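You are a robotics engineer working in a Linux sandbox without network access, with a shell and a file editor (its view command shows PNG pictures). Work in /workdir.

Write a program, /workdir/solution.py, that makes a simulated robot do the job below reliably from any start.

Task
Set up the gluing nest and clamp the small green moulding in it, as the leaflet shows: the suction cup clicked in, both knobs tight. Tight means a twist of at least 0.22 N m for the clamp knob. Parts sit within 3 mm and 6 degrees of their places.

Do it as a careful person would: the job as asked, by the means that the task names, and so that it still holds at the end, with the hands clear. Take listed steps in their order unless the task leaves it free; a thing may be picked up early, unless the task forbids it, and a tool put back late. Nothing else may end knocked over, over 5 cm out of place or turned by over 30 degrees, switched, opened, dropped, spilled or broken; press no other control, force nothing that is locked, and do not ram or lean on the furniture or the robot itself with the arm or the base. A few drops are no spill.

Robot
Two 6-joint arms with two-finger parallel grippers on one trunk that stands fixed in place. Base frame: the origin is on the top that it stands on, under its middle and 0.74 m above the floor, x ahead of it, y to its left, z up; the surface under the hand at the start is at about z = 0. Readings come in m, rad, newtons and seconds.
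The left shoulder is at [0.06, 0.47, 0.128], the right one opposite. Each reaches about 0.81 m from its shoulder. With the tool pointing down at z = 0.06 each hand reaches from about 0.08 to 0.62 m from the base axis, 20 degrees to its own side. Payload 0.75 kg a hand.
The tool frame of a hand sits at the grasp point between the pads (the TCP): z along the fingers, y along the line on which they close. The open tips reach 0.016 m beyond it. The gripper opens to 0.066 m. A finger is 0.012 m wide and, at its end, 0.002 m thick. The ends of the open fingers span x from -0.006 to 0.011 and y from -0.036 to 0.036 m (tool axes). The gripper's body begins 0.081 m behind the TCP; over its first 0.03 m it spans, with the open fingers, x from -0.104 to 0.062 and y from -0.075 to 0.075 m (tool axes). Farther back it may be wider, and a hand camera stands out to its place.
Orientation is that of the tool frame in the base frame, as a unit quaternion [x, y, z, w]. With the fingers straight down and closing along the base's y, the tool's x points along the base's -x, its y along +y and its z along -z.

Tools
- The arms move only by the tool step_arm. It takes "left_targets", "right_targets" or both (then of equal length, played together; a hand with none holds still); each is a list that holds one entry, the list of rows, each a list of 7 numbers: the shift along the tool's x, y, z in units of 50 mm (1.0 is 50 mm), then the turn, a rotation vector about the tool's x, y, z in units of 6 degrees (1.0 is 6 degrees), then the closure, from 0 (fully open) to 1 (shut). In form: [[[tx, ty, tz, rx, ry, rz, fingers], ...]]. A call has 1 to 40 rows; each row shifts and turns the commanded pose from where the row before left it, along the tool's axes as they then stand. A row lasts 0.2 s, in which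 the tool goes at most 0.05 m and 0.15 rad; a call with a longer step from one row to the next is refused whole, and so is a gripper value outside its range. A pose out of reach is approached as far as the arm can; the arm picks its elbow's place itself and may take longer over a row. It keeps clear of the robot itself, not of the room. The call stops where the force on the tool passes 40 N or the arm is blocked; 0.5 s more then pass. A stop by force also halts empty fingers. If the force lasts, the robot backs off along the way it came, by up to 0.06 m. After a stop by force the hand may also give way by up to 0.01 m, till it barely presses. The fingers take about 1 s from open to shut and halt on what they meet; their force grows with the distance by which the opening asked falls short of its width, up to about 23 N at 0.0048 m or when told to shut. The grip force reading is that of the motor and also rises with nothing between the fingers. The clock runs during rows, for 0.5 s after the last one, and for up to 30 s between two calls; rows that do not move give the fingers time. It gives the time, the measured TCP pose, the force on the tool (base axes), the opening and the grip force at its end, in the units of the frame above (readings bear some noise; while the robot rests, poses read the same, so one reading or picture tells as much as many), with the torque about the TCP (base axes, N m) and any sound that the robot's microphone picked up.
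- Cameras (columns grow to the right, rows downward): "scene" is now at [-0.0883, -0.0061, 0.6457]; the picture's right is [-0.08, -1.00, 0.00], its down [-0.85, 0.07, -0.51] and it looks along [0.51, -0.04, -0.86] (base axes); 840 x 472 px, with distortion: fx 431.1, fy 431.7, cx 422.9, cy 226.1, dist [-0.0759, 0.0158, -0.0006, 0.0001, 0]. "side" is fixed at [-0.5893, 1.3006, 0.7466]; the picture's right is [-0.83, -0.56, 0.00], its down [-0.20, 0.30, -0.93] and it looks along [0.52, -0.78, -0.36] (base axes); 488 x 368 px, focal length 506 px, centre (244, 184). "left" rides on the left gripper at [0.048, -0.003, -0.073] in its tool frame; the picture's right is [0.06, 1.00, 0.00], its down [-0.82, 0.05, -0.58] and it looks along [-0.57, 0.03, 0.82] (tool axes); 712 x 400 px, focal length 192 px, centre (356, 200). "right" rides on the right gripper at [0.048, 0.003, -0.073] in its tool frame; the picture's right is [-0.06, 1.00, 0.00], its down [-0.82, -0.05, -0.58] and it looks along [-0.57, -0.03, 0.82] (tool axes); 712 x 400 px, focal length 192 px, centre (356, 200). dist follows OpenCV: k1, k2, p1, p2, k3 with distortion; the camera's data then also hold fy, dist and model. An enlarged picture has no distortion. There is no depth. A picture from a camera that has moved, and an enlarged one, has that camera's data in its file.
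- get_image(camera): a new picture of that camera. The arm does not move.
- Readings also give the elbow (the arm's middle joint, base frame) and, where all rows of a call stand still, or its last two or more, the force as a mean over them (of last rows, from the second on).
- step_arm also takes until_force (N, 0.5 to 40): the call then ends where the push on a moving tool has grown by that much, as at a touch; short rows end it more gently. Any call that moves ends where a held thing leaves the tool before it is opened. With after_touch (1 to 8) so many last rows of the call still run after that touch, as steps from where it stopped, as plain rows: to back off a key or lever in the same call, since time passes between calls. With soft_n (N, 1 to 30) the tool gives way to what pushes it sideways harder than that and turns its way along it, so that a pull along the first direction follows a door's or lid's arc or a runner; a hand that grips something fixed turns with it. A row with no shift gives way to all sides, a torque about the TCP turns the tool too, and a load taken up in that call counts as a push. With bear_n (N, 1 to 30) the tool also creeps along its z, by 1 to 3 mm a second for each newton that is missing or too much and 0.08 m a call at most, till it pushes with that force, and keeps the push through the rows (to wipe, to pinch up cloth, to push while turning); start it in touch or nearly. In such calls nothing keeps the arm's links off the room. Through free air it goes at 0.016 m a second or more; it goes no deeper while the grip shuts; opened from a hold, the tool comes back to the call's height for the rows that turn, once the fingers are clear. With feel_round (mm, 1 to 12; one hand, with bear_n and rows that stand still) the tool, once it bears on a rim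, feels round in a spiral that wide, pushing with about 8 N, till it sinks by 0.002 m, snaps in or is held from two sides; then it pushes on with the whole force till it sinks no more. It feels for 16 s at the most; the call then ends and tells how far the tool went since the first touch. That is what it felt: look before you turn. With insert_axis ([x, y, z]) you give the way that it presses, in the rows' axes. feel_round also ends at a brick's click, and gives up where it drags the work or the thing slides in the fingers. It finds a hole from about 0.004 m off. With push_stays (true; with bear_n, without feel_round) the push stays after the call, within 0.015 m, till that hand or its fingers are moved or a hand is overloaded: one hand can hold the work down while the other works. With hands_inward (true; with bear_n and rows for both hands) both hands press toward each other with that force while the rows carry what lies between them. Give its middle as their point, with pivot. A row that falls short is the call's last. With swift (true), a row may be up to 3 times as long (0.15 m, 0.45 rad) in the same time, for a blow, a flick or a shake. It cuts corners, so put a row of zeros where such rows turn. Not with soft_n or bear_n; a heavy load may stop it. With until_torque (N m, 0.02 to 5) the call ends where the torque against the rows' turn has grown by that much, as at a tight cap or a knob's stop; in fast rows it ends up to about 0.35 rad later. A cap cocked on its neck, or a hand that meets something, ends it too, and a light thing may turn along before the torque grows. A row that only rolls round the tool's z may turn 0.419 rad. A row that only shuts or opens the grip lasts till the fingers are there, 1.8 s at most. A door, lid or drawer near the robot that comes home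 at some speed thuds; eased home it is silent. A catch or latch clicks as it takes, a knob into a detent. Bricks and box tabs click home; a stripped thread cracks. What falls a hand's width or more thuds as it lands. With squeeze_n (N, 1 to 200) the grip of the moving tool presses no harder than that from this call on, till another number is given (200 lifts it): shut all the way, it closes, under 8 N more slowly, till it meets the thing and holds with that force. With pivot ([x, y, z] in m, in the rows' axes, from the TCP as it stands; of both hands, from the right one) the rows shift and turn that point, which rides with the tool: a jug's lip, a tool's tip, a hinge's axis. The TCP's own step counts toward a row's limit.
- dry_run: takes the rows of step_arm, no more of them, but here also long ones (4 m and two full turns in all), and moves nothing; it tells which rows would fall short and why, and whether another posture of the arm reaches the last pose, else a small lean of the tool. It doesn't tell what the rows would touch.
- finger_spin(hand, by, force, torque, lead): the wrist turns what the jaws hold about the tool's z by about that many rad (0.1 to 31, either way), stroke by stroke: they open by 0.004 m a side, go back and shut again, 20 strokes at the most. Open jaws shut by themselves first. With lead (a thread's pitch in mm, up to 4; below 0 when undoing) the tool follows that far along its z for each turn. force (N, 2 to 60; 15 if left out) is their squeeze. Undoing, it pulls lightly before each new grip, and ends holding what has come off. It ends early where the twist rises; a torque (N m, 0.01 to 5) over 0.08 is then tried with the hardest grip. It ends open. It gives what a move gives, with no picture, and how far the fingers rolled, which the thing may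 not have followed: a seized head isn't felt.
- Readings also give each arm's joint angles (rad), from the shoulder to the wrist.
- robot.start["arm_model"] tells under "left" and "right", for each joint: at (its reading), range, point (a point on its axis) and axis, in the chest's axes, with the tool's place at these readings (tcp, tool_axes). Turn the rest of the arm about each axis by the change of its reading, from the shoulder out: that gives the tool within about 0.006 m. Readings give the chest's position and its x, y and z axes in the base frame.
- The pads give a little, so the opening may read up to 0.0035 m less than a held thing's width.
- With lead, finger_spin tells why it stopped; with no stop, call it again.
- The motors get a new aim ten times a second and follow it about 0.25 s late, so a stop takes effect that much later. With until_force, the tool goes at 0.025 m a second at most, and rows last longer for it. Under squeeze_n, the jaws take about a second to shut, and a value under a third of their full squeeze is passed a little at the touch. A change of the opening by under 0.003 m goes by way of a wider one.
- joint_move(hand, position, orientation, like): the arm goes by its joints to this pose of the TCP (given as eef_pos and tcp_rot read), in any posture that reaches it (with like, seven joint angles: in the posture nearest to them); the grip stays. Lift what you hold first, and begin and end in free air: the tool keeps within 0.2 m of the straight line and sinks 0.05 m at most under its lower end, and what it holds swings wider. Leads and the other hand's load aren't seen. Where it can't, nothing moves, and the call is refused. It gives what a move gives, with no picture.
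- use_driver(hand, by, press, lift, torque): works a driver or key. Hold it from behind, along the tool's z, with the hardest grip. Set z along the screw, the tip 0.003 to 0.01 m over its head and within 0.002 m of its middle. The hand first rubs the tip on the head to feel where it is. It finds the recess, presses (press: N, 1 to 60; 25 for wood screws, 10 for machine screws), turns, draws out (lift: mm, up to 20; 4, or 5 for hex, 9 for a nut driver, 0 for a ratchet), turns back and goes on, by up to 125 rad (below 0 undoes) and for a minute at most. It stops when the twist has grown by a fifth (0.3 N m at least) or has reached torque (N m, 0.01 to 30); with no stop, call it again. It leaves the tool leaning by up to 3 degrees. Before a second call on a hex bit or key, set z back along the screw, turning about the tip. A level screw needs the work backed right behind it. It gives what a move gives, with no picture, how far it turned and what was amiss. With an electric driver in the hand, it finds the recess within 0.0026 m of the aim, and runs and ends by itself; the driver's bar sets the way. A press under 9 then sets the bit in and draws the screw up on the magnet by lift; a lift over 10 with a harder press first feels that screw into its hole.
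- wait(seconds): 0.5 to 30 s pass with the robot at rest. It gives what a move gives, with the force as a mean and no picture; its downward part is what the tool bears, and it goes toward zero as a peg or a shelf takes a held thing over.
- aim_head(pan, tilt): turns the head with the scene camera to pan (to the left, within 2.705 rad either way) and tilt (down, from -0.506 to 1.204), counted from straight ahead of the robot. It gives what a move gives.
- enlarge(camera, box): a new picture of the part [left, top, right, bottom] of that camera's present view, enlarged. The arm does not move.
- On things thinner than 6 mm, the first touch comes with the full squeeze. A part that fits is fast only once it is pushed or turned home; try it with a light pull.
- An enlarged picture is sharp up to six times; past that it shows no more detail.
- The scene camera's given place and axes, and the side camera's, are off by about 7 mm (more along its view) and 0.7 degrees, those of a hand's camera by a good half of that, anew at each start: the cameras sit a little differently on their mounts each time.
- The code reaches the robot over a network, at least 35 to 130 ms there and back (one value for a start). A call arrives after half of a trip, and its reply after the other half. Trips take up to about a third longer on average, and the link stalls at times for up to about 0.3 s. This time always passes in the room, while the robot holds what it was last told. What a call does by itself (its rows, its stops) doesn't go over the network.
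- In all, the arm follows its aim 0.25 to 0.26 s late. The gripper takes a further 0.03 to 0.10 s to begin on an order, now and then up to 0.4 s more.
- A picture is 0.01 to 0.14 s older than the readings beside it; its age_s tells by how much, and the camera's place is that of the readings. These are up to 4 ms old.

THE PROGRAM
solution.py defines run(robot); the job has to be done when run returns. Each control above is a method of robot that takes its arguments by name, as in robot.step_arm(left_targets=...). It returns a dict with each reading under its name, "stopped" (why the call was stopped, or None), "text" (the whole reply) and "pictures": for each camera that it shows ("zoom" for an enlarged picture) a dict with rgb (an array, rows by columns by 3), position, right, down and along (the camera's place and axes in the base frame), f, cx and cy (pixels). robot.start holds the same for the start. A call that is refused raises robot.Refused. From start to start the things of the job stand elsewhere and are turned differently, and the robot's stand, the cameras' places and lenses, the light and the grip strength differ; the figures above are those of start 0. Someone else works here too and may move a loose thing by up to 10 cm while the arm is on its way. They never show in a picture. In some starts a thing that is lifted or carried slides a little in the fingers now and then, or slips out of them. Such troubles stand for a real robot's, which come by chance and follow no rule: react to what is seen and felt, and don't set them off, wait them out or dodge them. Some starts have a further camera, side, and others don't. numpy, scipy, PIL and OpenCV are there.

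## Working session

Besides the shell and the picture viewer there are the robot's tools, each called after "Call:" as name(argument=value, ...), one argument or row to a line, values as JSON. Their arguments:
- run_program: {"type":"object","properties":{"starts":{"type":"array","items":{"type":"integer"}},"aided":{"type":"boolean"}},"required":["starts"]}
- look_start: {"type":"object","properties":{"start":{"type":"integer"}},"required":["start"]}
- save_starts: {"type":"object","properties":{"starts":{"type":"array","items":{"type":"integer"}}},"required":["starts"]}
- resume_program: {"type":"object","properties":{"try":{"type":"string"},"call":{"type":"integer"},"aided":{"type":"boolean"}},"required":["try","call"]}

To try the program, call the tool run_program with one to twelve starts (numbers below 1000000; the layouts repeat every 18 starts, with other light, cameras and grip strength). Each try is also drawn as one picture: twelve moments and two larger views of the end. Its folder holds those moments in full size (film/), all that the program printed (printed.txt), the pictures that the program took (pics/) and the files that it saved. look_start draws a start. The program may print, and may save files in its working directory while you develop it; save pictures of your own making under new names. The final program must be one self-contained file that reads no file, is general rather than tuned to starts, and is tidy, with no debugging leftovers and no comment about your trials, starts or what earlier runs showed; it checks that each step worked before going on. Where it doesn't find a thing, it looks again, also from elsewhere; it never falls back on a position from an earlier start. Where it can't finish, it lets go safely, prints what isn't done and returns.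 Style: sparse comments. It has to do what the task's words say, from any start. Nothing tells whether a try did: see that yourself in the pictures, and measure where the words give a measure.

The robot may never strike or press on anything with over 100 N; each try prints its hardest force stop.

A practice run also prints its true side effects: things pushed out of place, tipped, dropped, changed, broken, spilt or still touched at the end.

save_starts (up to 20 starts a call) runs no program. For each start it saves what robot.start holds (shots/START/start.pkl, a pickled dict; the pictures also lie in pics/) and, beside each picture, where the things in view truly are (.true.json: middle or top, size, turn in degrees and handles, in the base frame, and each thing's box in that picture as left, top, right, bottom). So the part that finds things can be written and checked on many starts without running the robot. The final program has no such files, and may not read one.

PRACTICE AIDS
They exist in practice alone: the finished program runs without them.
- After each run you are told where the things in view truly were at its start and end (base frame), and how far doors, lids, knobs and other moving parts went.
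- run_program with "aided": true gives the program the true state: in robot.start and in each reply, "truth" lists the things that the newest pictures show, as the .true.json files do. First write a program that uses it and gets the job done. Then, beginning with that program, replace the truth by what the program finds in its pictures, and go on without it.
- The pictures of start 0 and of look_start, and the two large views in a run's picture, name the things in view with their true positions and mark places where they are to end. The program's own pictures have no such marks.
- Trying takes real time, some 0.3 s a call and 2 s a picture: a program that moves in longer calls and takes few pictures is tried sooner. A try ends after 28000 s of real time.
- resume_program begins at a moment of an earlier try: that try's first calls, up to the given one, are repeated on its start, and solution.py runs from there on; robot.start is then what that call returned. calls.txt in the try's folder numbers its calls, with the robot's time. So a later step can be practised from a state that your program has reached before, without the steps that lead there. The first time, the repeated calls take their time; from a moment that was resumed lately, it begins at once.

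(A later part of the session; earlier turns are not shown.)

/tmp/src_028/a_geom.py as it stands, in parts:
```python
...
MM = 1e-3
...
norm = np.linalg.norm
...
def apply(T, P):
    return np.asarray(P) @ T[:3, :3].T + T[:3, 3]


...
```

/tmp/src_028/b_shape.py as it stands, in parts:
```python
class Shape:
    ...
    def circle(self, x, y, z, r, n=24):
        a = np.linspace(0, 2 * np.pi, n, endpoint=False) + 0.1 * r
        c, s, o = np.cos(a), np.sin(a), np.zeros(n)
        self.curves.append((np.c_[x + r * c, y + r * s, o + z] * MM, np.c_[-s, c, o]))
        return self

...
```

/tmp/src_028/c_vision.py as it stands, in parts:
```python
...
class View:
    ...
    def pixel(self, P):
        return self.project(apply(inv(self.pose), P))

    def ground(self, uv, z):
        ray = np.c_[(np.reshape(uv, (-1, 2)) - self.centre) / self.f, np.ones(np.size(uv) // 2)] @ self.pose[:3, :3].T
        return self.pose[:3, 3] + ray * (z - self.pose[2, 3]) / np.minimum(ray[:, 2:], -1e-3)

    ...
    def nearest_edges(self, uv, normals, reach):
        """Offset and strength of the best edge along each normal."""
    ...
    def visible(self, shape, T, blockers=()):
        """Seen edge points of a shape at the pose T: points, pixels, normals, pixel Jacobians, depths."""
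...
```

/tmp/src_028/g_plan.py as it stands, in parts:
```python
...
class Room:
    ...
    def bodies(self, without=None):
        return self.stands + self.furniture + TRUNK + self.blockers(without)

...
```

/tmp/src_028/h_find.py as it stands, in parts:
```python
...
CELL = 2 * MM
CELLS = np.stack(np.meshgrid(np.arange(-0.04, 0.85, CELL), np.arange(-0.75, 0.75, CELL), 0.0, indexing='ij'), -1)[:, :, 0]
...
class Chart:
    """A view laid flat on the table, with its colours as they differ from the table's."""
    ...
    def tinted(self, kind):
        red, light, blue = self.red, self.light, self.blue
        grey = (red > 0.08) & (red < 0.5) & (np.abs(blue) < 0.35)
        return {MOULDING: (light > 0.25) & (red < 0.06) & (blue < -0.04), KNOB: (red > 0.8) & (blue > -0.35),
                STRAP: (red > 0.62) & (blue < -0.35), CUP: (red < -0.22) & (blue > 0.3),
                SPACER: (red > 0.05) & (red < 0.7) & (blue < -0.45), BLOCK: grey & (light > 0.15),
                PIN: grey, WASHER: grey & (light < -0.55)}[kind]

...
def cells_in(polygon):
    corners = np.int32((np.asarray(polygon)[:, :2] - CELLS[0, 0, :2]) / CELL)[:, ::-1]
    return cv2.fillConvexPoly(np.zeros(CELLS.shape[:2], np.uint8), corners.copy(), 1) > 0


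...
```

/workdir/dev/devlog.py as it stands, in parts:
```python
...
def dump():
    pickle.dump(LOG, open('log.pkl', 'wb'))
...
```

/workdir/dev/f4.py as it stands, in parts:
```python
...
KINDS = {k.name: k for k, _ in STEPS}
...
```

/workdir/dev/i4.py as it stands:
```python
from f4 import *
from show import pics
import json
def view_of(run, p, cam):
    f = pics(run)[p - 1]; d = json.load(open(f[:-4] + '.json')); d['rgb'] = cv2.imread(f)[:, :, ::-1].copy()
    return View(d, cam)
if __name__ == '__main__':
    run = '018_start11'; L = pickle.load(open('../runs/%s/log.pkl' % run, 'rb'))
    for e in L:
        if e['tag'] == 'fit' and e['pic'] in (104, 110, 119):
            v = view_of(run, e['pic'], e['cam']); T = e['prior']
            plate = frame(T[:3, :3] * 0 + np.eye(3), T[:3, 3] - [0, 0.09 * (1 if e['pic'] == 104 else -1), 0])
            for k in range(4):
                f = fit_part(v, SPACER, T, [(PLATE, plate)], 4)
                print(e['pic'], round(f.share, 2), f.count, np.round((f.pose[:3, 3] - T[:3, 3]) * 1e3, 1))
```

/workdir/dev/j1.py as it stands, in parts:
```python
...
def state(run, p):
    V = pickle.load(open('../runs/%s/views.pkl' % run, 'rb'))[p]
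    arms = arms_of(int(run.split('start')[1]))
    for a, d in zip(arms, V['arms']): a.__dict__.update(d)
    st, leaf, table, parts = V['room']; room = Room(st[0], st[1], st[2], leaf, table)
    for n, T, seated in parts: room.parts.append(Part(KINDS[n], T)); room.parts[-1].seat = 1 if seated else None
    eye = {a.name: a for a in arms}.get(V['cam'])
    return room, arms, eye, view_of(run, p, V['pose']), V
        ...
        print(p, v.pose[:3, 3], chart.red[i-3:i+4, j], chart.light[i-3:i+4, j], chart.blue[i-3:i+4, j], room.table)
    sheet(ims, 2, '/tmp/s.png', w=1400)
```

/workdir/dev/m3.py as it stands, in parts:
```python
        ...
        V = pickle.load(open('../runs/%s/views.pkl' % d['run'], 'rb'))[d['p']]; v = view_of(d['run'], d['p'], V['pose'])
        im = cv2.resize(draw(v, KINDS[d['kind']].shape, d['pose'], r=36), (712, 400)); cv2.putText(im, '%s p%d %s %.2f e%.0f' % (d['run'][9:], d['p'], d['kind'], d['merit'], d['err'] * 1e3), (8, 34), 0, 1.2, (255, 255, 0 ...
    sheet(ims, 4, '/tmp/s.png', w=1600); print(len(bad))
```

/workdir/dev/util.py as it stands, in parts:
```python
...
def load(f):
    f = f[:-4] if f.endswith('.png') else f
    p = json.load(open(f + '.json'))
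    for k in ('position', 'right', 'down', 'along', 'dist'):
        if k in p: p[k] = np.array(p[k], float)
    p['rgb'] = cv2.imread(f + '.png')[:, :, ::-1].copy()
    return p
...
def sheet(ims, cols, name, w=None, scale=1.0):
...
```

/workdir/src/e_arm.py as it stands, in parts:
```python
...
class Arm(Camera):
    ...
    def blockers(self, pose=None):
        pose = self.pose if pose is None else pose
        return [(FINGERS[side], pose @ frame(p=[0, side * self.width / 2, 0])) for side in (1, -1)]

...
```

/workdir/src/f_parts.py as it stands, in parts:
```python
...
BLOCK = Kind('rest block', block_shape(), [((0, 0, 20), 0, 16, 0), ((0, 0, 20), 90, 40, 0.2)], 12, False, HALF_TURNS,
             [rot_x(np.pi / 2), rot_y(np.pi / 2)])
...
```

```bash
cd /workdir; cat src/b_shape.py; sed -n 1,171p src/d_models.py | grep -n -E "^[A-Z_]+ ?=|^def |^[A-Z_, ]+=" ; grep -n "^def \|^[A-Z]" src/a_geom.py; head -20 src/a_geom.py
```

```text
class Shape:
    """Edges and solids of a thing. Sizes are given in mm, with z as its main axis."""

    def __init__(self):
        self.curves, self.flanks, self.rounds, self.hulls, self.bores, self.skin = [], [], [], [], [], []

    def circle(self, x, y, z, r, n=24):
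        a = np.linspace(0, 2 * np.pi, n, endpoint=False) + 0.1 * r
        c, s, o = np.cos(a), np.sin(a), np.zeros(n)
        self.curves.append((np.c_[x + r * c, y + r * s, o + z] * MM, np.c_[-s, c, o]))
        return self

    def line(self, a, b, n):
        a, b = np.array(a, float), np.array(b, float)
        u = (np.arange(n)[:, None] + 0.5) / n
        self.curves.append(((a + u * (b - a)) * MM, np.tile((b - a) / norm(b - a), (n, 1))))
        return self

    def outline(self, poly, z, corner, gap):
        poly = np.array(poly, float)
        for a, b in zip(poly, np.roll(poly, -1, 0)):
            d = (b - a) / norm(b - a) * corner
            self.line((*(a + d), z), (*(b - d), z), max(3, int(norm(b - a) / gap)))
        return self

    def flank(self, x, y, a, b, n):
        """The outline of a cone between the (radius, height) pairs a and b."""
        u = (np.arange(n) + 0.5) / n
        (r0, z0), (r1, z1) = a, b
        sizes = np.c_[np.tile([x, y], (n, 1)), r0 + u * (r1 - r0), z0 + u * (z1 - z0)] * MM
        self.flanks.append(np.c_[sizes, np.full(n, (r1 - r0) / (z1 - z0))])
        return self

    def lathe(self, x, y, profile, gap=6.0):
        for (r0, z0), (r1, z1) in zip(profile, profile[1:]):
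            if z1 > z0:
                self.rounds.append(np.array([x, y, r0, z0, r1, z1]) * MM)
                rings = []
                for u in np.linspace(0, 1, int((z1 - z0) / gap) + 2):
                    r = r0 + u * (r1 - r0)
                    a = np.linspace(0, 2 * np.pi, max(4, int(r * 7 / gap)), endpoint=False)
                    rings.append(np.c_[x + r * np.cos(a), y + r * np.sin(a), a * 0 + z0 + u * (z1 - z0)] * MM)
                self.skin.append(np.vstack(rings))
        return self

    def loft(self, low, high, gap=7.0):
        """The convex solid between two polygons in space."""
        low, high = np.array(low, float) * MM, np.array(high, float) * MM
        middle = np.r_[low, high].mean(0)
        faces = [low[:3], high[:3]] + [(a, b, c) for a, b, c in zip(low, np.roll(low, -1, 0), high)]
        normals = np.array([np.cross(b - a, c - a) for a, b, c in faces])
        points = np.array([f[0] for f in faces])
        normals *= (np.sign(((points - middle) * normals).sum(1)) / norm(normals, axis=1))[:, None]
        self.hulls.append((normals, (normals * points).sum(1)))
        rings = np.linspace(low, high, int(norm(high - low, axis=1).max() / (gap * MM)) + 2)
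        self.skin.append(np.vstack([np.linspace(a, b, int(norm(b - a) / (gap * MM)) + 1, endpoint=False)
                                    for ring in rings for a, b in zip(ring, np.roll(ring, -1, 0))]))
        return self

    def prism(self, poly, z0, z1, gap=7.0):
        return self.loft([(*p, z0) for p in poly], [(*p, z1) for p in poly], gap)

    def box(self, x0, x1, y0, y1, z0, z1, gap=7.0):
        return self.prism([(x0, y0), (x1, y0), (x1, y1), (x0, y1)], z0, z1, gap)

    def hole(self, x, y, z0, z1, r, mouth, depth=1.25):
        """A through hole with chamfered mouths."""
        for z, d in ((z0, depth), (z1, -depth)):
            self.circle(x, y, z, mouth, 20).circle(x, y, z + d, r, 16)
        profile = [(mouth, z0 - 1), (mouth, z0), (r, z0 + depth), (r, z1 - depth), (mouth, z1), (mouth, z1 + 1)]
        self.bores.append((x * MM, y * MM, np.array(profile) * MM))
        return self

    def finish(self):
        self.points = np.vstack(self.skin)
        self.rounds = np.reshape(self.rounds, (-1, 6))
        self.middle = (self.points.min(0) + self.points.max(0)) / 2
        self.radius = norm(self.points - self.middle, axis=1).max()
        self.low, self.high = self.points.min(0) - MM, self.points.max(0) + MM
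        return self

    def distance(self, P):
        """A lower bound of the distance from the solids, below zero inside. Holes count as filled."""
        d = np.full(len(P), 1.0)
        if len(self.rounds):
            x, y, r0, z0, r1, z1 = self.rounds.T[:, :, None]
            r = r0 + np.clip((P[:, 2] - z0) / (z1 - z0), 0, 1) * (r1 - r0)
            d = np.maximum(np.hypot(P[:, 0] - x, P[:, 1] - y) - r, np.maximum(z0 - P[:, 2], P[:, 2] - z1)).min(0)
        for normals, offsets in self.hulls:
            d = np.minimum(d, (normals @ P.T - offsets[:, None]).max(0))
        return d

    def hides(self, P, eye, grow=-0.15 * MM):
        """Which of the points P this shape hides from the eye."""
        ray = eye - P
        length = norm(ray, axis=1)
        ray /= length[:, None]
        with np.errstate(divide='ignore', invalid='ignore'):
            a, b = (self.low - grow - P) / ray, (self.high + grow - P) / ray
        enter, leave = np.maximum(np.fmin(a, b).max(1), 0.5 * MM), np.minimum(np.fmax(a, b).min(1), length)
        crossing = np.flatnonzero(leave > enter)
        hidden = np.zeros(len(P), bool)
        if len(crossing):
            t = enter[crossing, None] + (leave - enter)[crossing, None] * np.linspace(0, 1, 36) ** 1.5
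            Q = (P[crossing, None] + t[..., None] * ray[crossing, None]).reshape(-1, 3)
            inside = np.flatnonzero(self.distance(Q) < grow)
            for x, y, profile in self.bores:
                z = Q[inside, 2]
                r = np.interp(z, profile[:, 1], profile[:, 0], 0, 0)
                inside = inside[np.hypot(Q[inside, 0] - x, Q[inside, 1] - y) > r - grow]
            hidden[crossing[inside // t.shape[1]]] = True
        return hidden

    def edges(self, eye):
        """Points and tangents of the edges that may be seen from the eye."""
        P, T = [np.vstack(a) for a in zip(*self.curves)]
        if self.flanks:
            x, y, r, z, k = np.vstack(self.flanks).T
            c = (r - k * (z - eye[2])) / np.maximum(np.hypot(eye[0] - x, eye[1] - y), 1e-6)
            seen = np.abs(c) < 0.97
            for side in (1, -1):
                a = np.arctan2(eye[1] - y, eye[0] - x) + side * np.arccos(np.clip(c, -1, 1))
                P = np.vstack([P, np.c_[x + r * np.cos(a), y + r * np.sin(a), z][seen]])
                T = np.vstack([T, np.c_[k * np.cos(a), k * np.sin(a), np.ones(len(a))][seen]])
        return P, T
5:PLATE_TOP = 20 * MM
8:def plate_shape():
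22:def turned_shape(profile, rims, flanks):
31:def pin_shape():
38:def cup_shape():
45:def spacer_shape():
50:def washer_shape():
55:def block_shape():
64:def strap_shape():
70:def moulding_shape():
79:def knob_shape():
91:def stand_shape(depth, width, height, screw):
99:def rack_shape():
106:def holder_shape():
113:def leaflet_shape():
123:def post_shape(half):
128:def keep_out_shape():
136:def finger_shape(side):
145:def palm_shape():
154:def fingertip_edges(opening):
165:PLATE, RACK, HOLDER, LEAFLET, PALM = plate_shape(), rack_shape(), holder_shape(), leaflet_shape(), palm_shape()
166:FINGERS = {side: finger_shape(side) for side in (1, -1)}
167:WALL = Shape().box(0, 50, -900, 900, 0, 700, 2000).box(-68, 0, -900, 900, 238, 300, 2000).finish()
168:POST, KEEP_OUT = post_shape(20).lathe(0, 0, [(52, 0), (52, 42), (38, 42), (38, 92)], 20).finish(), keep_out_shape()
169:ARM_BASE = Shape().lathe(0, 0, [(108, 0), (108, 25), (75, 25), (75, 130)], 25).box(-200, 0, -60, 60, 0, 70, 40).finish()
170:PINCH = np.array([2.8, 0, 13]) * MM
171:FULL_OPENING = 66 * MM
10:MM = 1e-3
11:DEG = np.pi / 180
12:RNG = np.random.default_rng(0)
18:def rotv(v):
27:def rot_x(a):
32:def rot_y(a):
37:def rot_z(a):
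42:def frame(R=None, p=None):
51:def inv(T):
55:def apply(T, P):
59:def shifted(T, d):
63:def raised(T, height):
67:def twist(x):
71:def untwist(T):
75:def adjoint(T):
80:def between(A, B, u):
85:def angle(a, b):
89:def spread(mm, deg):
93:def spread_at(T, about, mm, deg):
99:DOWN = np.diag([-1.0, 1.0, -1.0])
100:UP = np.array([0.0, 0.0, 1.0])
"""Sets up the gluing nest and clamps the moulding in it, in the order of the leaflet."""
import heapq
import itertools
import re

import cv2
import numpy as np
from scipy.spatial.transform import Rotation

MM = 1e-3
DEG = np.pi / 180
RNG = np.random.default_rng(0)
norm = np.linalg.norm


# Geometry: poses are 4 x 4 matrices, twists are (shift, rotation vector).

def rotv(v):
    a = float(norm(v))
    if a < 1e-12:
```

```bash
cd /workdir/dev; cat > m4.py <<'EOF'
"""recorded identify results vs truth (nearest calls), with the colour check"""
from j1 import *
RUNS = ['030_start%d' % n for n in (9, 8, 4, 2, 3, 5, 0, 11, 6)]
def cases(run):
    L = pickle.load(open('../runs/%s/log.pkl' % run, 'rb'))
    tr = {e['call']: e['r']['truth'] for e in L if e['tag'] == 'call' and 'truth' in e['r']}
    for d in pickle.load(open('../runs/%s/ids.pkl' % run, 'rb')):
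        kind = KINDS[d['kind']]; c = apply(d['pose'], kind.shape.middle)
        near = [(norm(np.array(t['centre']) - c), t) for k in range(d['call'] - 3, d['call'] + 4) for t in tr.get(k, []) if kind.name in t['name']]
        d['err'], d['true'] = min(near, key=lambda x: x[0]) if near else (1, None)
        d['merit'] = d['share'] * min(d['count'] / 45, 1); d['run'] = run
        yield d
if __name__ == '__main__':
    C = [d for run in RUNS for d in cases(run)]
    pickle.dump(C, open('cases.pkl', 'wb'))
    for name in KINDS:
        g = [d['merit'] for d in C if d['kind'] == name and d['err'] < 0.009]; b = [d['merit'] for d in C if d['kind'] == name and d['err'] >= 0.009]
        print(name, 'true', len(g), np.percentile(g, [0, 5, 25, 50]).round(2) if g else '', 'false', len(b), np.sort(b)[::-1][:14].round(2))
    for d in [d for d in C if d['err'] >= 0.009 and d['merit'] > 0.7][:30]:
        print(d['run'], d['p'], d['call'], d['kind'], round(d['merit'], 2), np.round(apply(d['pose'], KINDS[d['kind']].shape.middle), 3), round(d['err'], 3), d['true'] and d['true']['centre'], d['part'])
EOF
OMP_NUM_THREADS=1 python3 m4.py; cat util.py | head -60; cat replay.py; cat f4.py | head -40
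```

```text
suction cup true 26 [0.86 0.87 0.92 0.95] false 19 [1.   1.   1.   1.   1.   0.98 0.98 0.98 0.98 0.98 0.98 0.96 0.95 0.94]
rest block true 37 [0.56 0.73 0.79 0.85] false 73 [0.98 0.98 0.97 0.97 0.94 0.94 0.93 0.93 0.93 0.92 0.91 0.91 0.91 0.9 ]
nest pin true 48 [0.34 0.51 0.77 0.85] false 252 [0.96 0.95 0.95 0.95 0.95 0.94 0.93 0.92 0.92 0.92 0.92 0.92 0.91 0.91]
moulding true 9 [0.79 0.8  0.83 0.86] false 10 [0.97 0.92 0.91 0.9  0.9  0.89 0.86 0.85 0.85 0.85]
spacer true 18 [0.78 0.83 0.85 0.9 ] false 20 [0.99 0.99 0.98 0.97 0.93 0.92 0.92 0.9  0.9  0.9  0.9  0.89 0.88 0.88]
strap true 21 [0.89 0.91 0.95 0.96] false 16 [0.97 0.97 0.97 0.96 0.96 0.95 0.94 0.94 0.94 0.93 0.93 0.93 0.92 0.92]
washer true 14 [0.75 0.76 0.78 0.81] false 13 [0.85 0.85 0.84 0.83 0.83 0.79 0.76 0.72 0.29 0.18 0.18 0.17 0.08]
knob true 11 [0.72 0.72 0.74 0.75] false 8 [0.81 0.79 0.77 0.77 0.77 0.76 0.75 0.74]
030_start9 62 144 rest block 0.74 [0.271 0.168 0.028] 0.162 [0.285, 0.328, 0.011] None
030_start9 64 147 rest block 0.84 [ 0.349 -0.056  0.036] 0.109 [0.452, -0.023, 0.02] None
030_start8 8 11 moulding 0.91 [0.206 0.222 0.011] 0.015 [0.193, 0.215, 0.011] None
030_start8 9 12 knob 0.75 [ 0.545 -0.367  0.012] 0.022 [0.526, -0.378, 0.012] None
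030_start8 10 13 knob 0.76 [ 0.35  -0.433  0.013] 0.023 [0.33, -0.443, 0.012] None
030_start8 11 14 strap 0.96 [ 0.236 -0.519  0.006] 0.024 [0.213, -0.526, 0.006] None
030_start8 12 15 strap 0.93 [ 0.386 -0.16   0.006] 0.02 [0.368, -0.169, 0.006] None
030_start8 13 16 suction cup 1.0 [0.396 0.009 0.022] 0.018 [0.38, 0.0, 0.022] None
030_start8 14 17 spacer 0.81 [ 0.406 -0.419  0.017] 0.024 [0.384, -0.428, 0.018] None
030_start8 15 18 spacer 0.87 [ 0.398 -0.047  0.017] 0.019 [0.381, -0.056, 0.018] None
030_start8 16 19 rest block 0.87 [ 0.371 -0.342  0.016] 0.022 [0.351, -0.352, 0.016] None
030_start8 17 20 rest block 0.84 [ 0.469 -0.271  0.016] 0.021 [0.45, -0.281, 0.016] None
030_start8 18 21 nest pin 0.78 [0.383 0.41  0.01 ] 0.014 [0.372, 0.402, 0.01] None
030_start8 19 22 nest pin 0.9 [0.39  0.084 0.029] 0.018 [0.375, 0.075, 0.028] None
030_start8 20 23 nest pin 0.86 [0.454 0.218 0.029] 0.016 [0.441, 0.208, 0.028] None
030_start8 21 24 washer 0.76 [ 0.398 -0.286  0.026] 0.022 [0.378, -0.295, 0.027] None
030_start8 21 24 washer 0.72 [ 0.397 -0.236  0.026] 0.021 [0.378, -0.245, 0.027] None
030_start8 32 47 suction cup 1.0 [0.396 0.008 0.021] 0.018 [0.38, 0.0, 0.022] 5
030_start8 36 63 suction cup 1.0 [ 0.31  -0.008  0.042] 0.017 [0.294, -0.016, 0.042] None
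030_start8 37 65 suction cup 1.0 [ 0.31  -0.008  0.041] 0.018 [0.294, -0.016, 0.042] 14
030_start8 39 75 suction cup 0.98 [0.286 0.08  0.03 ] 0.017 [0.271, 0.071, 0.03] None
030_start8 40 77 suction cup 1.0 [0.286 0.08  0.031] 0.018 [0.271, 0.071, 0.03] 14
030_start8 46 103 rest block 0.97 [ 0.372 -0.342  0.017] 0.023 [0.351, -0.352, 0.016] 7
030_start8 49 117 rest block 0.89 [ 0.314 -0.102  0.036] 0.019 [0.297, -0.11, 0.036] None
030_start8 50 119 rest block 0.93 [ 0.314 -0.102  0.036] 0.019 [0.297, -0.11, 0.036] 14
030_start8 58 138 rest block 0.74 [ 0.256 -0.148  0.028] 0.167 [0.239, 0.018, 0.028] None
030_start8 61 143 rest block 0.73 [ 0.237 -0.134  0.04 ] 0.153 [0.239, 0.018, 0.028] None
030_start8 62 144 rest block 0.89 [ 0.202 -0.194  0.028] 0.215 [0.239, 0.018, 0.028] None
030_start8 63 147 rest block 0.92 [ 0.47  -0.271  0.017] 0.022 [0.45, -0.281, 0.016] 7
030_start8 78 217 rest block 0.94 [ 0.06  -0.139  0.016] 0.018 [0.043, -0.144, 0.016] 7
import numpy as np, cv2, json, glob, pickle, os
from scipy.spatial.transform import Rotation as Rot
np.set_printoptions(precision=4, suppress=True, linewidth=170)
def load(f):
    f = f[:-4] if f.endswith('.png') else f
    p = json.load(open(f + '.json'))
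    for k in ('position', 'right', 'down', 'along', 'dist'):
        if k in p: p[k] = np.array(p[k], float)
    p['rgb'] = cv2.imread(f + '.png')[:, :, ::-1].copy()
    return p
def back(p, u, v, z):
    d = p['along'] + p['right'] * (u - p['cx']) / p['f'] + p['down'] * (v - p['cy']) / p['f']
    return p['position'] + d * (z - p['position'][2]) / d[2]
def sheet(ims, cols, name, w=None, scale=1.0):
    H = max(i.shape[0] for i in ims); W = max(i.shape[1] for i in ims)
    rows = (len(ims) + cols - 1) // cols
    m = np.zeros((rows * H, cols * W, 3), np.uint8)
    for k, i in enumerate(ims):
        if i.ndim == 2: i = np.dstack([i] * 3)
        m[k // cols * H:k // cols * H + i.shape[0], k % cols * W:k % cols * W + i.shape[1]] = i
    if w: scale = w / m.shape[1]
    if scale != 1: m = cv2.resize(m, None, fx=scale, fy=scale, interpolation=cv2.INTER_AREA)
    cv2.imwrite(name, m[:, :, ::-1])
def runlog(run):
    L = pickle.load(open(run + '/log.pkl', 'rb'))
    fs = sorted((f for f in glob.glob(run + '/pics/*.png') if not os.path.basename(f).startswith('000_')), key=lambda f: int(os.path.basename(f).split('_')[0]))
    pe = [e for e in L if e['name'] in ('get_image', 'enlarge')]
    if len(fs) != len(pe): print('count mismatch', len(fs), len(pe))
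    for e, f in zip(pe, fs): e['file'] = f
    return L
"""replay.py run [last call]: replays a run's own solution.py on its log; writes runs/RUN/views.pkl (camera pose + room per picture)"""
import sys, os, pickle, json, types, cv2, numpy as np
from show import pics
class Stop(BaseException): pass
class Refused(Exception): pass
class Replay:
    Refused = Refused
    def __init__(s, run, last):
        s.calls = [e for e in pickle.load(open('../runs/%s/log.pkl' % run, 'rb')) if e['tag'] == 'call']
        s.start = pickle.load(open('../shots/%s/start.pkl' % run.split('start')[1], 'rb'))
        s.fs, s.k, s.p, s.last = pics(run), 0, 0, last
    def __getattr__(s, name):
        def f(**kw):
            if s.k >= min(s.last, len(s.calls)): raise Stop()
            e = s.calls[s.k]; s.k += 1
            if e['a'][0] != name or name == 'enlarge' and e['kw'] != kw: print('diverged at', s.k, name, kw, e['kw']); raise Stop()
            r = dict(e['r'])
            if e['pic'] > s.p:
                s.p += 1; f = s.fs[s.p - 1]; d = json.load(open(f[:-4] + '.json')); d['rgb'] = cv2.imread(f)[:, :, ::-1].copy()
                r['pictures'] = {'zoom' if name == 'enlarge' else kw.get('camera', 'scene'): d}
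            return r
        return f
def replay(run, last=10 ** 6):
    m = types.ModuleType('sol'); exec(compile(open('../runs/%s/solution.py' % run).read(), 'sol', 'exec'), m.__dict__)
    m.say = m.note = m.dump = lambda *a, **k: None; m.Spy = lambda r: r
    robot, views, jobs = Replay(run, last), {}, []
    look, init = m.Camera.look, m.Job.__init__
    def job_init(j, r): init(j, r); jobs.append(j)
    def spy_look(c, *a):
        v = look(c, *a); j = jobs[0]; room = j.room
        views[robot.p] = dict(cam=c.name, pose=v.pose.copy(), wide=not a, call=robot.k,
            arms=[dict(q=x.q.copy(), errors=x.errors.copy(), width=x.width, lens=x.lens, cov=x.cov.copy(), closure=x.closure) for x in j.arms],
            room=room and ([T for _, T in room.stands], room.furniture[0][1], room.table, [(p.kind.name, p.pose.copy(), p.seat is not None) for p in room.parts]),
            load=j.load and (j.load[0].kind.name, j.load[1].copy()))
        return v
    m.Camera.look, m.Job.__init__ = spy_look, job_init
    try: m.run(robot)
    except Stop: pass
    pickle.dump(views, open('../runs/%s/views.pkl' % run, 'wb')); print(run, 'replayed to call', robot.k, 'picture', robot.p)
if __name__ == '__main__':
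    replay(sys.argv[1], *map(int, sys.argv[2:]))
from f1 import *
import os
KINDS = {k.name: k for k, _ in STEPS}
class R: pass
def arms_of(s):
    r = R(); r.start = pickle.load(open('../shots/%d/start.pkl' % s, 'rb')); return [Arm(r, 'left'), Arm(r, 'right')]
def room_of(s):
    px, py = plate_xy(s); P = frame(p=[px, py, PLATE_TOP]); tr = truth(s)
    leaf = next(t for t in tr if t['name'] == 'leaflet'); F = raised(P, -PLATE_TOP)
    room = Room(P, F @ seat(140, 270, 0), F @ seat(140, -220, 0), frame(rot_z((leaf['yaw'] + 90) * DEG), [leaf['centre'][0] - 0.094, leaf['centre'][1], 0]), apply(F, [(-0.4, -0.58, 0), (0.403, -0.58, 0), (0.403, 0.58, 0), (-0.4, 0.58, 0)]))
    seen = []
    if os.path.exists('room%d.pkl' % (s % 18 + 18)):
        st, _, _, seen = pickle.load(open('room%d.pkl' % (s % 18 + 18), 'rb')); seen = [(n, P @ inv(st[0]) @ T) for n, T in seen]
    for t in tr:
        kind = next((k for k, _ in STEPS if k.name in t['name']), None)
        if kind is None: continue
        c = np.array(t['centre']); m = [T for n, T in seen if n == kind.name and norm(apply(T, kind.shape.middle) - c) < 0.012]
        if m: T = m[0]
        else:
            T = frame(rot_z((t['yaw'] + (90 if kind is BLOCK else 0)) * DEG)) @ kind.rests[1 if t['tilt'] > 45 else 0]
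            T = shifted(T, np.r_[(c - apply(T, kind.shape.middle))[:2], t['foot_top_z'][0] if t['tilt'] < 10 else 0])
        room.parts.append(Part(kind, T))
    return room
def park(arm): return frame(DOWN, [0.25, 0.5 * arm.side, 0.25])
def go(room, arm, T, load=None):
    try: path = room.route(arm, T, load)
    except Trouble as e: print('    NO ROUTE', arm.name, arm.pose[:3, 3], arm.q, '->', T[:3, 3], arm.joints_for(T), load and load[0].kind.name); path = []
    arm.q = arm.joints_for(T); return len(path)
if __name__ == '__main__':
  for s in [int(a) for a in sys.argv[1:]]:
    t0 = time.time(); room, arms = room_of(s), arms_of(s); out = []; rows = 0; busy = None
    for a in arms: a.q = a.joints_for(park(a))
    for kind, seats in STEPS:
        for st in seats:
            goal = room.plate @ st; rise = kind.entry - st[2, 3] + GIVE_RISE
            for k in range(4):
                plan = room.next_move(arms, [p for p in room.parts if p.kind is kind and p.seat is None], goal, rise)
                if plan is None: out.append('\n   NONE %s' % kind.name); break
                arm, part = plan.arm, plan.part; direct = plan.goal is goal; T = plan.start @ plan.grasp.pose
                if busy not in (None, arm): rows += go(room, busy, park(busy))
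```

```bash
cd /workdir/dev; cat > m4.py <<'EOF'
"""recorded identify results vs truth (nearest calls), with the colour check"""
from j1 import *
RUNS = ['030_start%d' % n for n in (9, 8, 4, 2, 3, 5, 0, 11, 6)]
def cases(run):
    L = pickle.load(open('../runs/%s/log.pkl' % run, 'rb'))
    tr = {e['call']: e['r']['truth'] for e in L if e['tag'] == 'call' and 'truth' in e['r']}
    ids = pickle.load(open('../runs/%s/ids.pkl' % run, 'rb'))
    A, B = [], []
    for d in ids:
        kind = KINDS[d['kind']]; c = apply(d['pose'], kind.shape.middle); d['merit'] = d['share'] * min(d['count'] / 45, 1)
        near = [(norm(np.array(t['centre']) - c), t['centre']) for t in tr.get(d['call'], []) if kind.name in t['name']]
        if near and d['merit'] > 0.8 and min(near)[0] < 0.035: A.append(np.r_[c[:2], 1]); B.append(min(near)[1][:2])
    M = np.linalg.lstsq(np.array(A), np.array(B), rcond=None)[0]
    for d in ids:
        kind = KINDS[d['kind']]; c = apply(d['pose'], kind.shape.middle); c[:2] = np.r_[c[:2], 1] @ M
        near = [(norm(np.array(t['centre']) - c), t) for k in range(d['call'] - 3, d['call'] + 4) for t in tr.get(k, []) if kind.name in t['name']]
        d['err'], d['true'] = min(near, key=lambda x: x[0]) if near else (1, None)
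        d['run'] = run
        yield d
if __name__ == '__main__':
    C = [d for run in RUNS for d in cases(run)]
    pickle.dump(C, open('cases.pkl', 'wb'))
    for name in KINDS:
        g = [d['merit'] for d in C if d['kind'] == name and d['err'] < 0.009]; b = [d['merit'] for d in C if d['kind'] == name and d['err'] >= 0.009]
        print(name, 'true', len(g), np.percentile(g, [0, 5, 25, 50]).round(2) if g else '', 'false', len(b), np.sort(b)[::-1][:14].round(2))
    bad = [d for d in C if d['err'] >= 0.009 and d['merit'] > 0.62]
    ims = []
    for d in bad[:24]:
        V = pickle.load(open('../runs/%s/views.pkl' % d['run'], 'rb'))[d['p']]; v = view_of(d['run'], d['p'], V['pose'])
        im = v.rgb.copy(); uv = v.visible(KINDS[d['kind']].shape, d['pose'])[1]
        for u in uv: cv2.circle(im, tuple(map(int, u)), 2, (255, 0, 255), -1)
        im = cv2.resize(im, (712, 400)); cv2.putText(im, '%s p%d %s %.2f e%.0f' % (d['run'][9:], d['p'], d['kind'], d['merit'], d['err'] * 1e3), (8, 34), 0, 1.2, (255, 255, 0), 3); ims.append(im)
    sheet(ims, 4, '/tmp/s.png', w=1600); print(len(bad))
EOF
OMP_NUM_THREADS=1 python3 m4.py
```

```text
suction cup true 45 [0.67 0.83 0.92 0.96] false 0 []
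rest block true 77 [0.56 0.74 0.8  0.87] false 33 [0.89 0.84 0.83 0.79 0.76 0.74 0.74 0.73 0.73 0.7  0.69 0.68 0.65 0.64]
nest pin true 103 [0.34 0.66 0.78 0.86] false 197 [0.73 0.63 0.6  0.6  0.58 0.57 0.56 0.56 0.56 0.55 0.55 0.54 0.53 0.51]
moulding true 19 [0.79 0.81 0.85 0.87] false 0 []
spacer true 38 [0.76 0.8  0.85 0.9 ] false 0 []
strap true 37 [0.83 0.88 0.93 0.95] false 0 []
washer true 22 [0.72 0.75 0.78 0.81] false 5 [0.29 0.18 0.18 0.17 0.08]
knob true 19 [0.72 0.72 0.74 0.76] false 0 []
17
```

View /tmp/s.png

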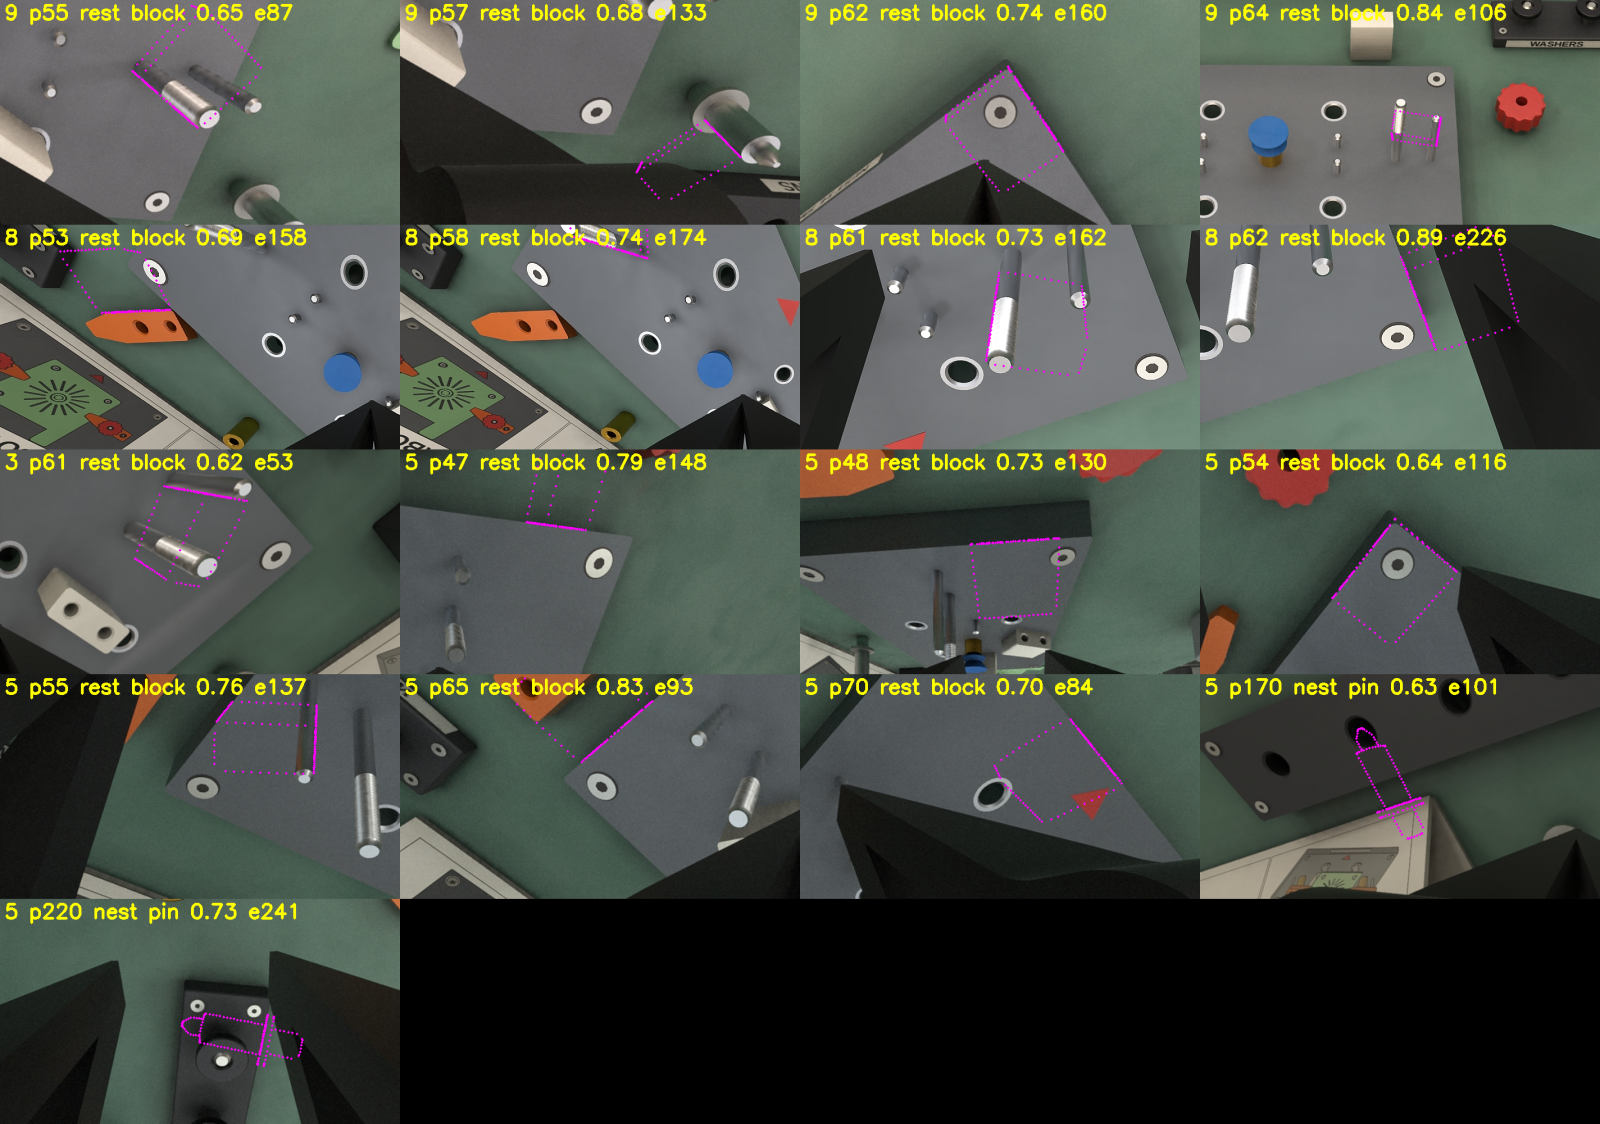

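```bash
cd /workdir/dev; cat > m5.py <<'EOF'
from j1 import *
C = pickle.load(open('cases.pkl', 'rb')); cache = {}
def fair(v, kind, T, blockers):
    P, uv, normals, J, depth = v.visible(kind.shape, T, blockers)
    if len(P) < 8: return 0, 0
    per_mm = v.f / depth * MM; r = 0.5 * np.maximum(per_mm, 2.5)
    offset, strength = v.nearest_edges(uv, normals, np.maximum(r, 1.3))
    found = (strength > 0.018) & (np.abs(offset) < np.maximum(0.8, 0.3 * per_mm))
    d = uv[:, None] - uv[None]
    w = 1 / ((norm(d, axis=2) < 2.0 * per_mm.mean()) & (np.abs((d * normals[:, None]).sum(2)) < np.maximum(1.5, 0.6 * per_mm.mean()))).sum(1)
    return found.mean(), (found * w).sum() / w.sum()
out = []
for d in C:
    if d['merit'] < 0.5: continue
    run = d['run']
    if run not in cache: cache = {run: pickle.load(open('../runs/%s/views.pkl' % run, 'rb'))}
    Vs = cache[run]; kind = KINDS[d['kind']]
    room, arms, eye, v, V = state(run, d['p'])
    part = room.parts[d['part']] if d['part'] is not None else None
    s, f = fair(v, kind, d['pose'], room.bodies(part) + (eye.blockers() if eye else []))
    col = np.nan
    if part is None and kind is BLOCK:
        p = max(k for k in Vs if k < d['p'] and Vs[k]['wide'] and Vs[k]['cam'] == V['cam'])
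        room, arms, eye, w, _ = state(run, p)
        ch = Chart(w, cv2.erode(np.uint8(cells_in(room.table)), np.ones((11, 11))) > 0, room.bodies() + (eye.blockers() if eye else []))
        i, j = ((w.ground(w.pixel(apply(d['pose'], kind.inner)), 0) - CELLS[0, 0])[:, :2] / CELL).astype(int).T
        col = ch.tinted(kind)[i.clip(0, CELLS.shape[0] - 1), j.clip(0, CELLS.shape[1] - 1)].mean()
    out.append((d['kind'], d['err'] < 0.009, d['merit'], s, f, col, run, d['p']))
pickle.dump(out, open('/tmp/m5.pkl', 'wb'))
for name in KINDS:
    for ok in (True, False):
        o = np.array([x[2:6] for x in out if x[0] == name and x[1] == ok])
        if len(o): print(name, ok, len(o), 'share', np.percentile(o[:, 1], [0, 5, 50, 95, 100]).round(2), 'fair', np.percentile(o[:, 2], [0, 5, 50, 95, 100]).round(2))
print([(round(x[2], 2), round(x[4], 2), round(x[5], 2)) for x in out if x[0] == 'rest block' and not x[1]])
print([(round(x[2], 2), round(x[4], 2), round(x[5], 2)) for x in out if x[0] == 'rest block' and x[1] and x[5] == x[5]])
EOF
time OMP_NUM_THREADS=1 python3 m5.py | sed 's/np.float64//g; s/[()]//g'
```

```text
suction cup True 45 share [0.82 0.87 0.98 1.   1.  ] fair [0.8  0.86 0.99 1.   1.  ]
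rest block True 77 share [0.71 0.75 0.86 0.97 0.98] fair [0.7  0.79 0.91 0.97 0.98]
rest block False 20 share [0.52 0.55 0.69 0.83 0.86] fair [0.19 0.21 0.3  0.48 0.55]
nest pin True 99 share [0.54 0.68 0.87 0.95 0.97] fair [0.59 0.69 0.85 0.96 0.98]
nest pin False 15 share [0.32 0.42 0.55 0.65 0.73] fair [0.2  0.21 0.28 0.43 0.46]
moulding True 19 share [0.8  0.81 0.87 0.93 0.97] fair [0.85 0.88 0.94 0.97 0.99]
spacer True 38 share [0.76 0.77 0.9  0.99 1.  ] fair [0.81 0.84 0.92 1.   1.  ]
strap True 37 share [0.83 0.88 0.95 0.99 1.  ] fair [0.79 0.95 0.97 1.   1.  ]
washer True 22 share [0.77 0.79 0.85 0.93 1.  ] fair [0.72 0.75 0.85 0.92 1.  ]
knob True 19 share [0.72 0.72 0.76 0.82 0.85] fair [0.68 0.7  0.75 0.83 0.84]
[0.51, 0.19, 0.18, 0.65, 0.21, 0.08, 0.68, 0.23, 0.0, 0.74, 0.46, 0.11, 0.84, 0.37, 0.02, 0.69, 0.32, 0.0, 0.74, 0.55, 0.43, 0.73, 0.33, 0.15, 0.89, 0.47, 0.0, 0.57, 0.24, nan, 0.62, 0.23, 0.13, 0.57, 0.24, 0.12, 0.79, 0.23, 0.0, 0.73, 0.38, nan, 0.64, 0.31, 0.13, 0.76, 0.22, 0.0, 0.83, 0.45, 0.0, 0.55, 0.23, 0.13, 0.59, 0.33, 0.12, 0.7, 0.3, 0.0]
[0.79, 0.87, 0.33, 0.82, 0.85, 0.9, 0.9, 0.92, 0.58, 0.8, 0.87, 0.73, 0.87, 0.88, 0.43, 0.84, 0.87, 0.42, 0.89, 0.9, 0.57, 0.8, 0.78, 0.99, 0.78, 0.82, 0.58, 0.8, 0.79, 0.82, 0.89, 0.94, 0.77, 0.88, 0.94, 0.96, 0.84, 0.88, 0.91, 0.87, 0.91, 0.98, 0.89, 0.7, 0.62, 0.93, 0.93, 0.98, 0.74, 0.82, 0.92, 0.8, 0.82, 0.76, 0.82, 0.9, 0.97, 0.85, 0.91, 0.77, 0.56, 0.9, 0.05, 0.77, 0.79, 1.0, 0.72, 0.74, 0.87, 0.77, 0.81, 0.81, 0.74, 0.84, 0.47, 0.81, 0.89, 0.98, 0.82, 0.9, 0.74, 0.79, 0.88, 0.92, 0.77, 0.84, 0.28, 0.95, 0.98, 1.0]
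real	0m15.019s
user	0m14.112s
sys	0m0.628s
```

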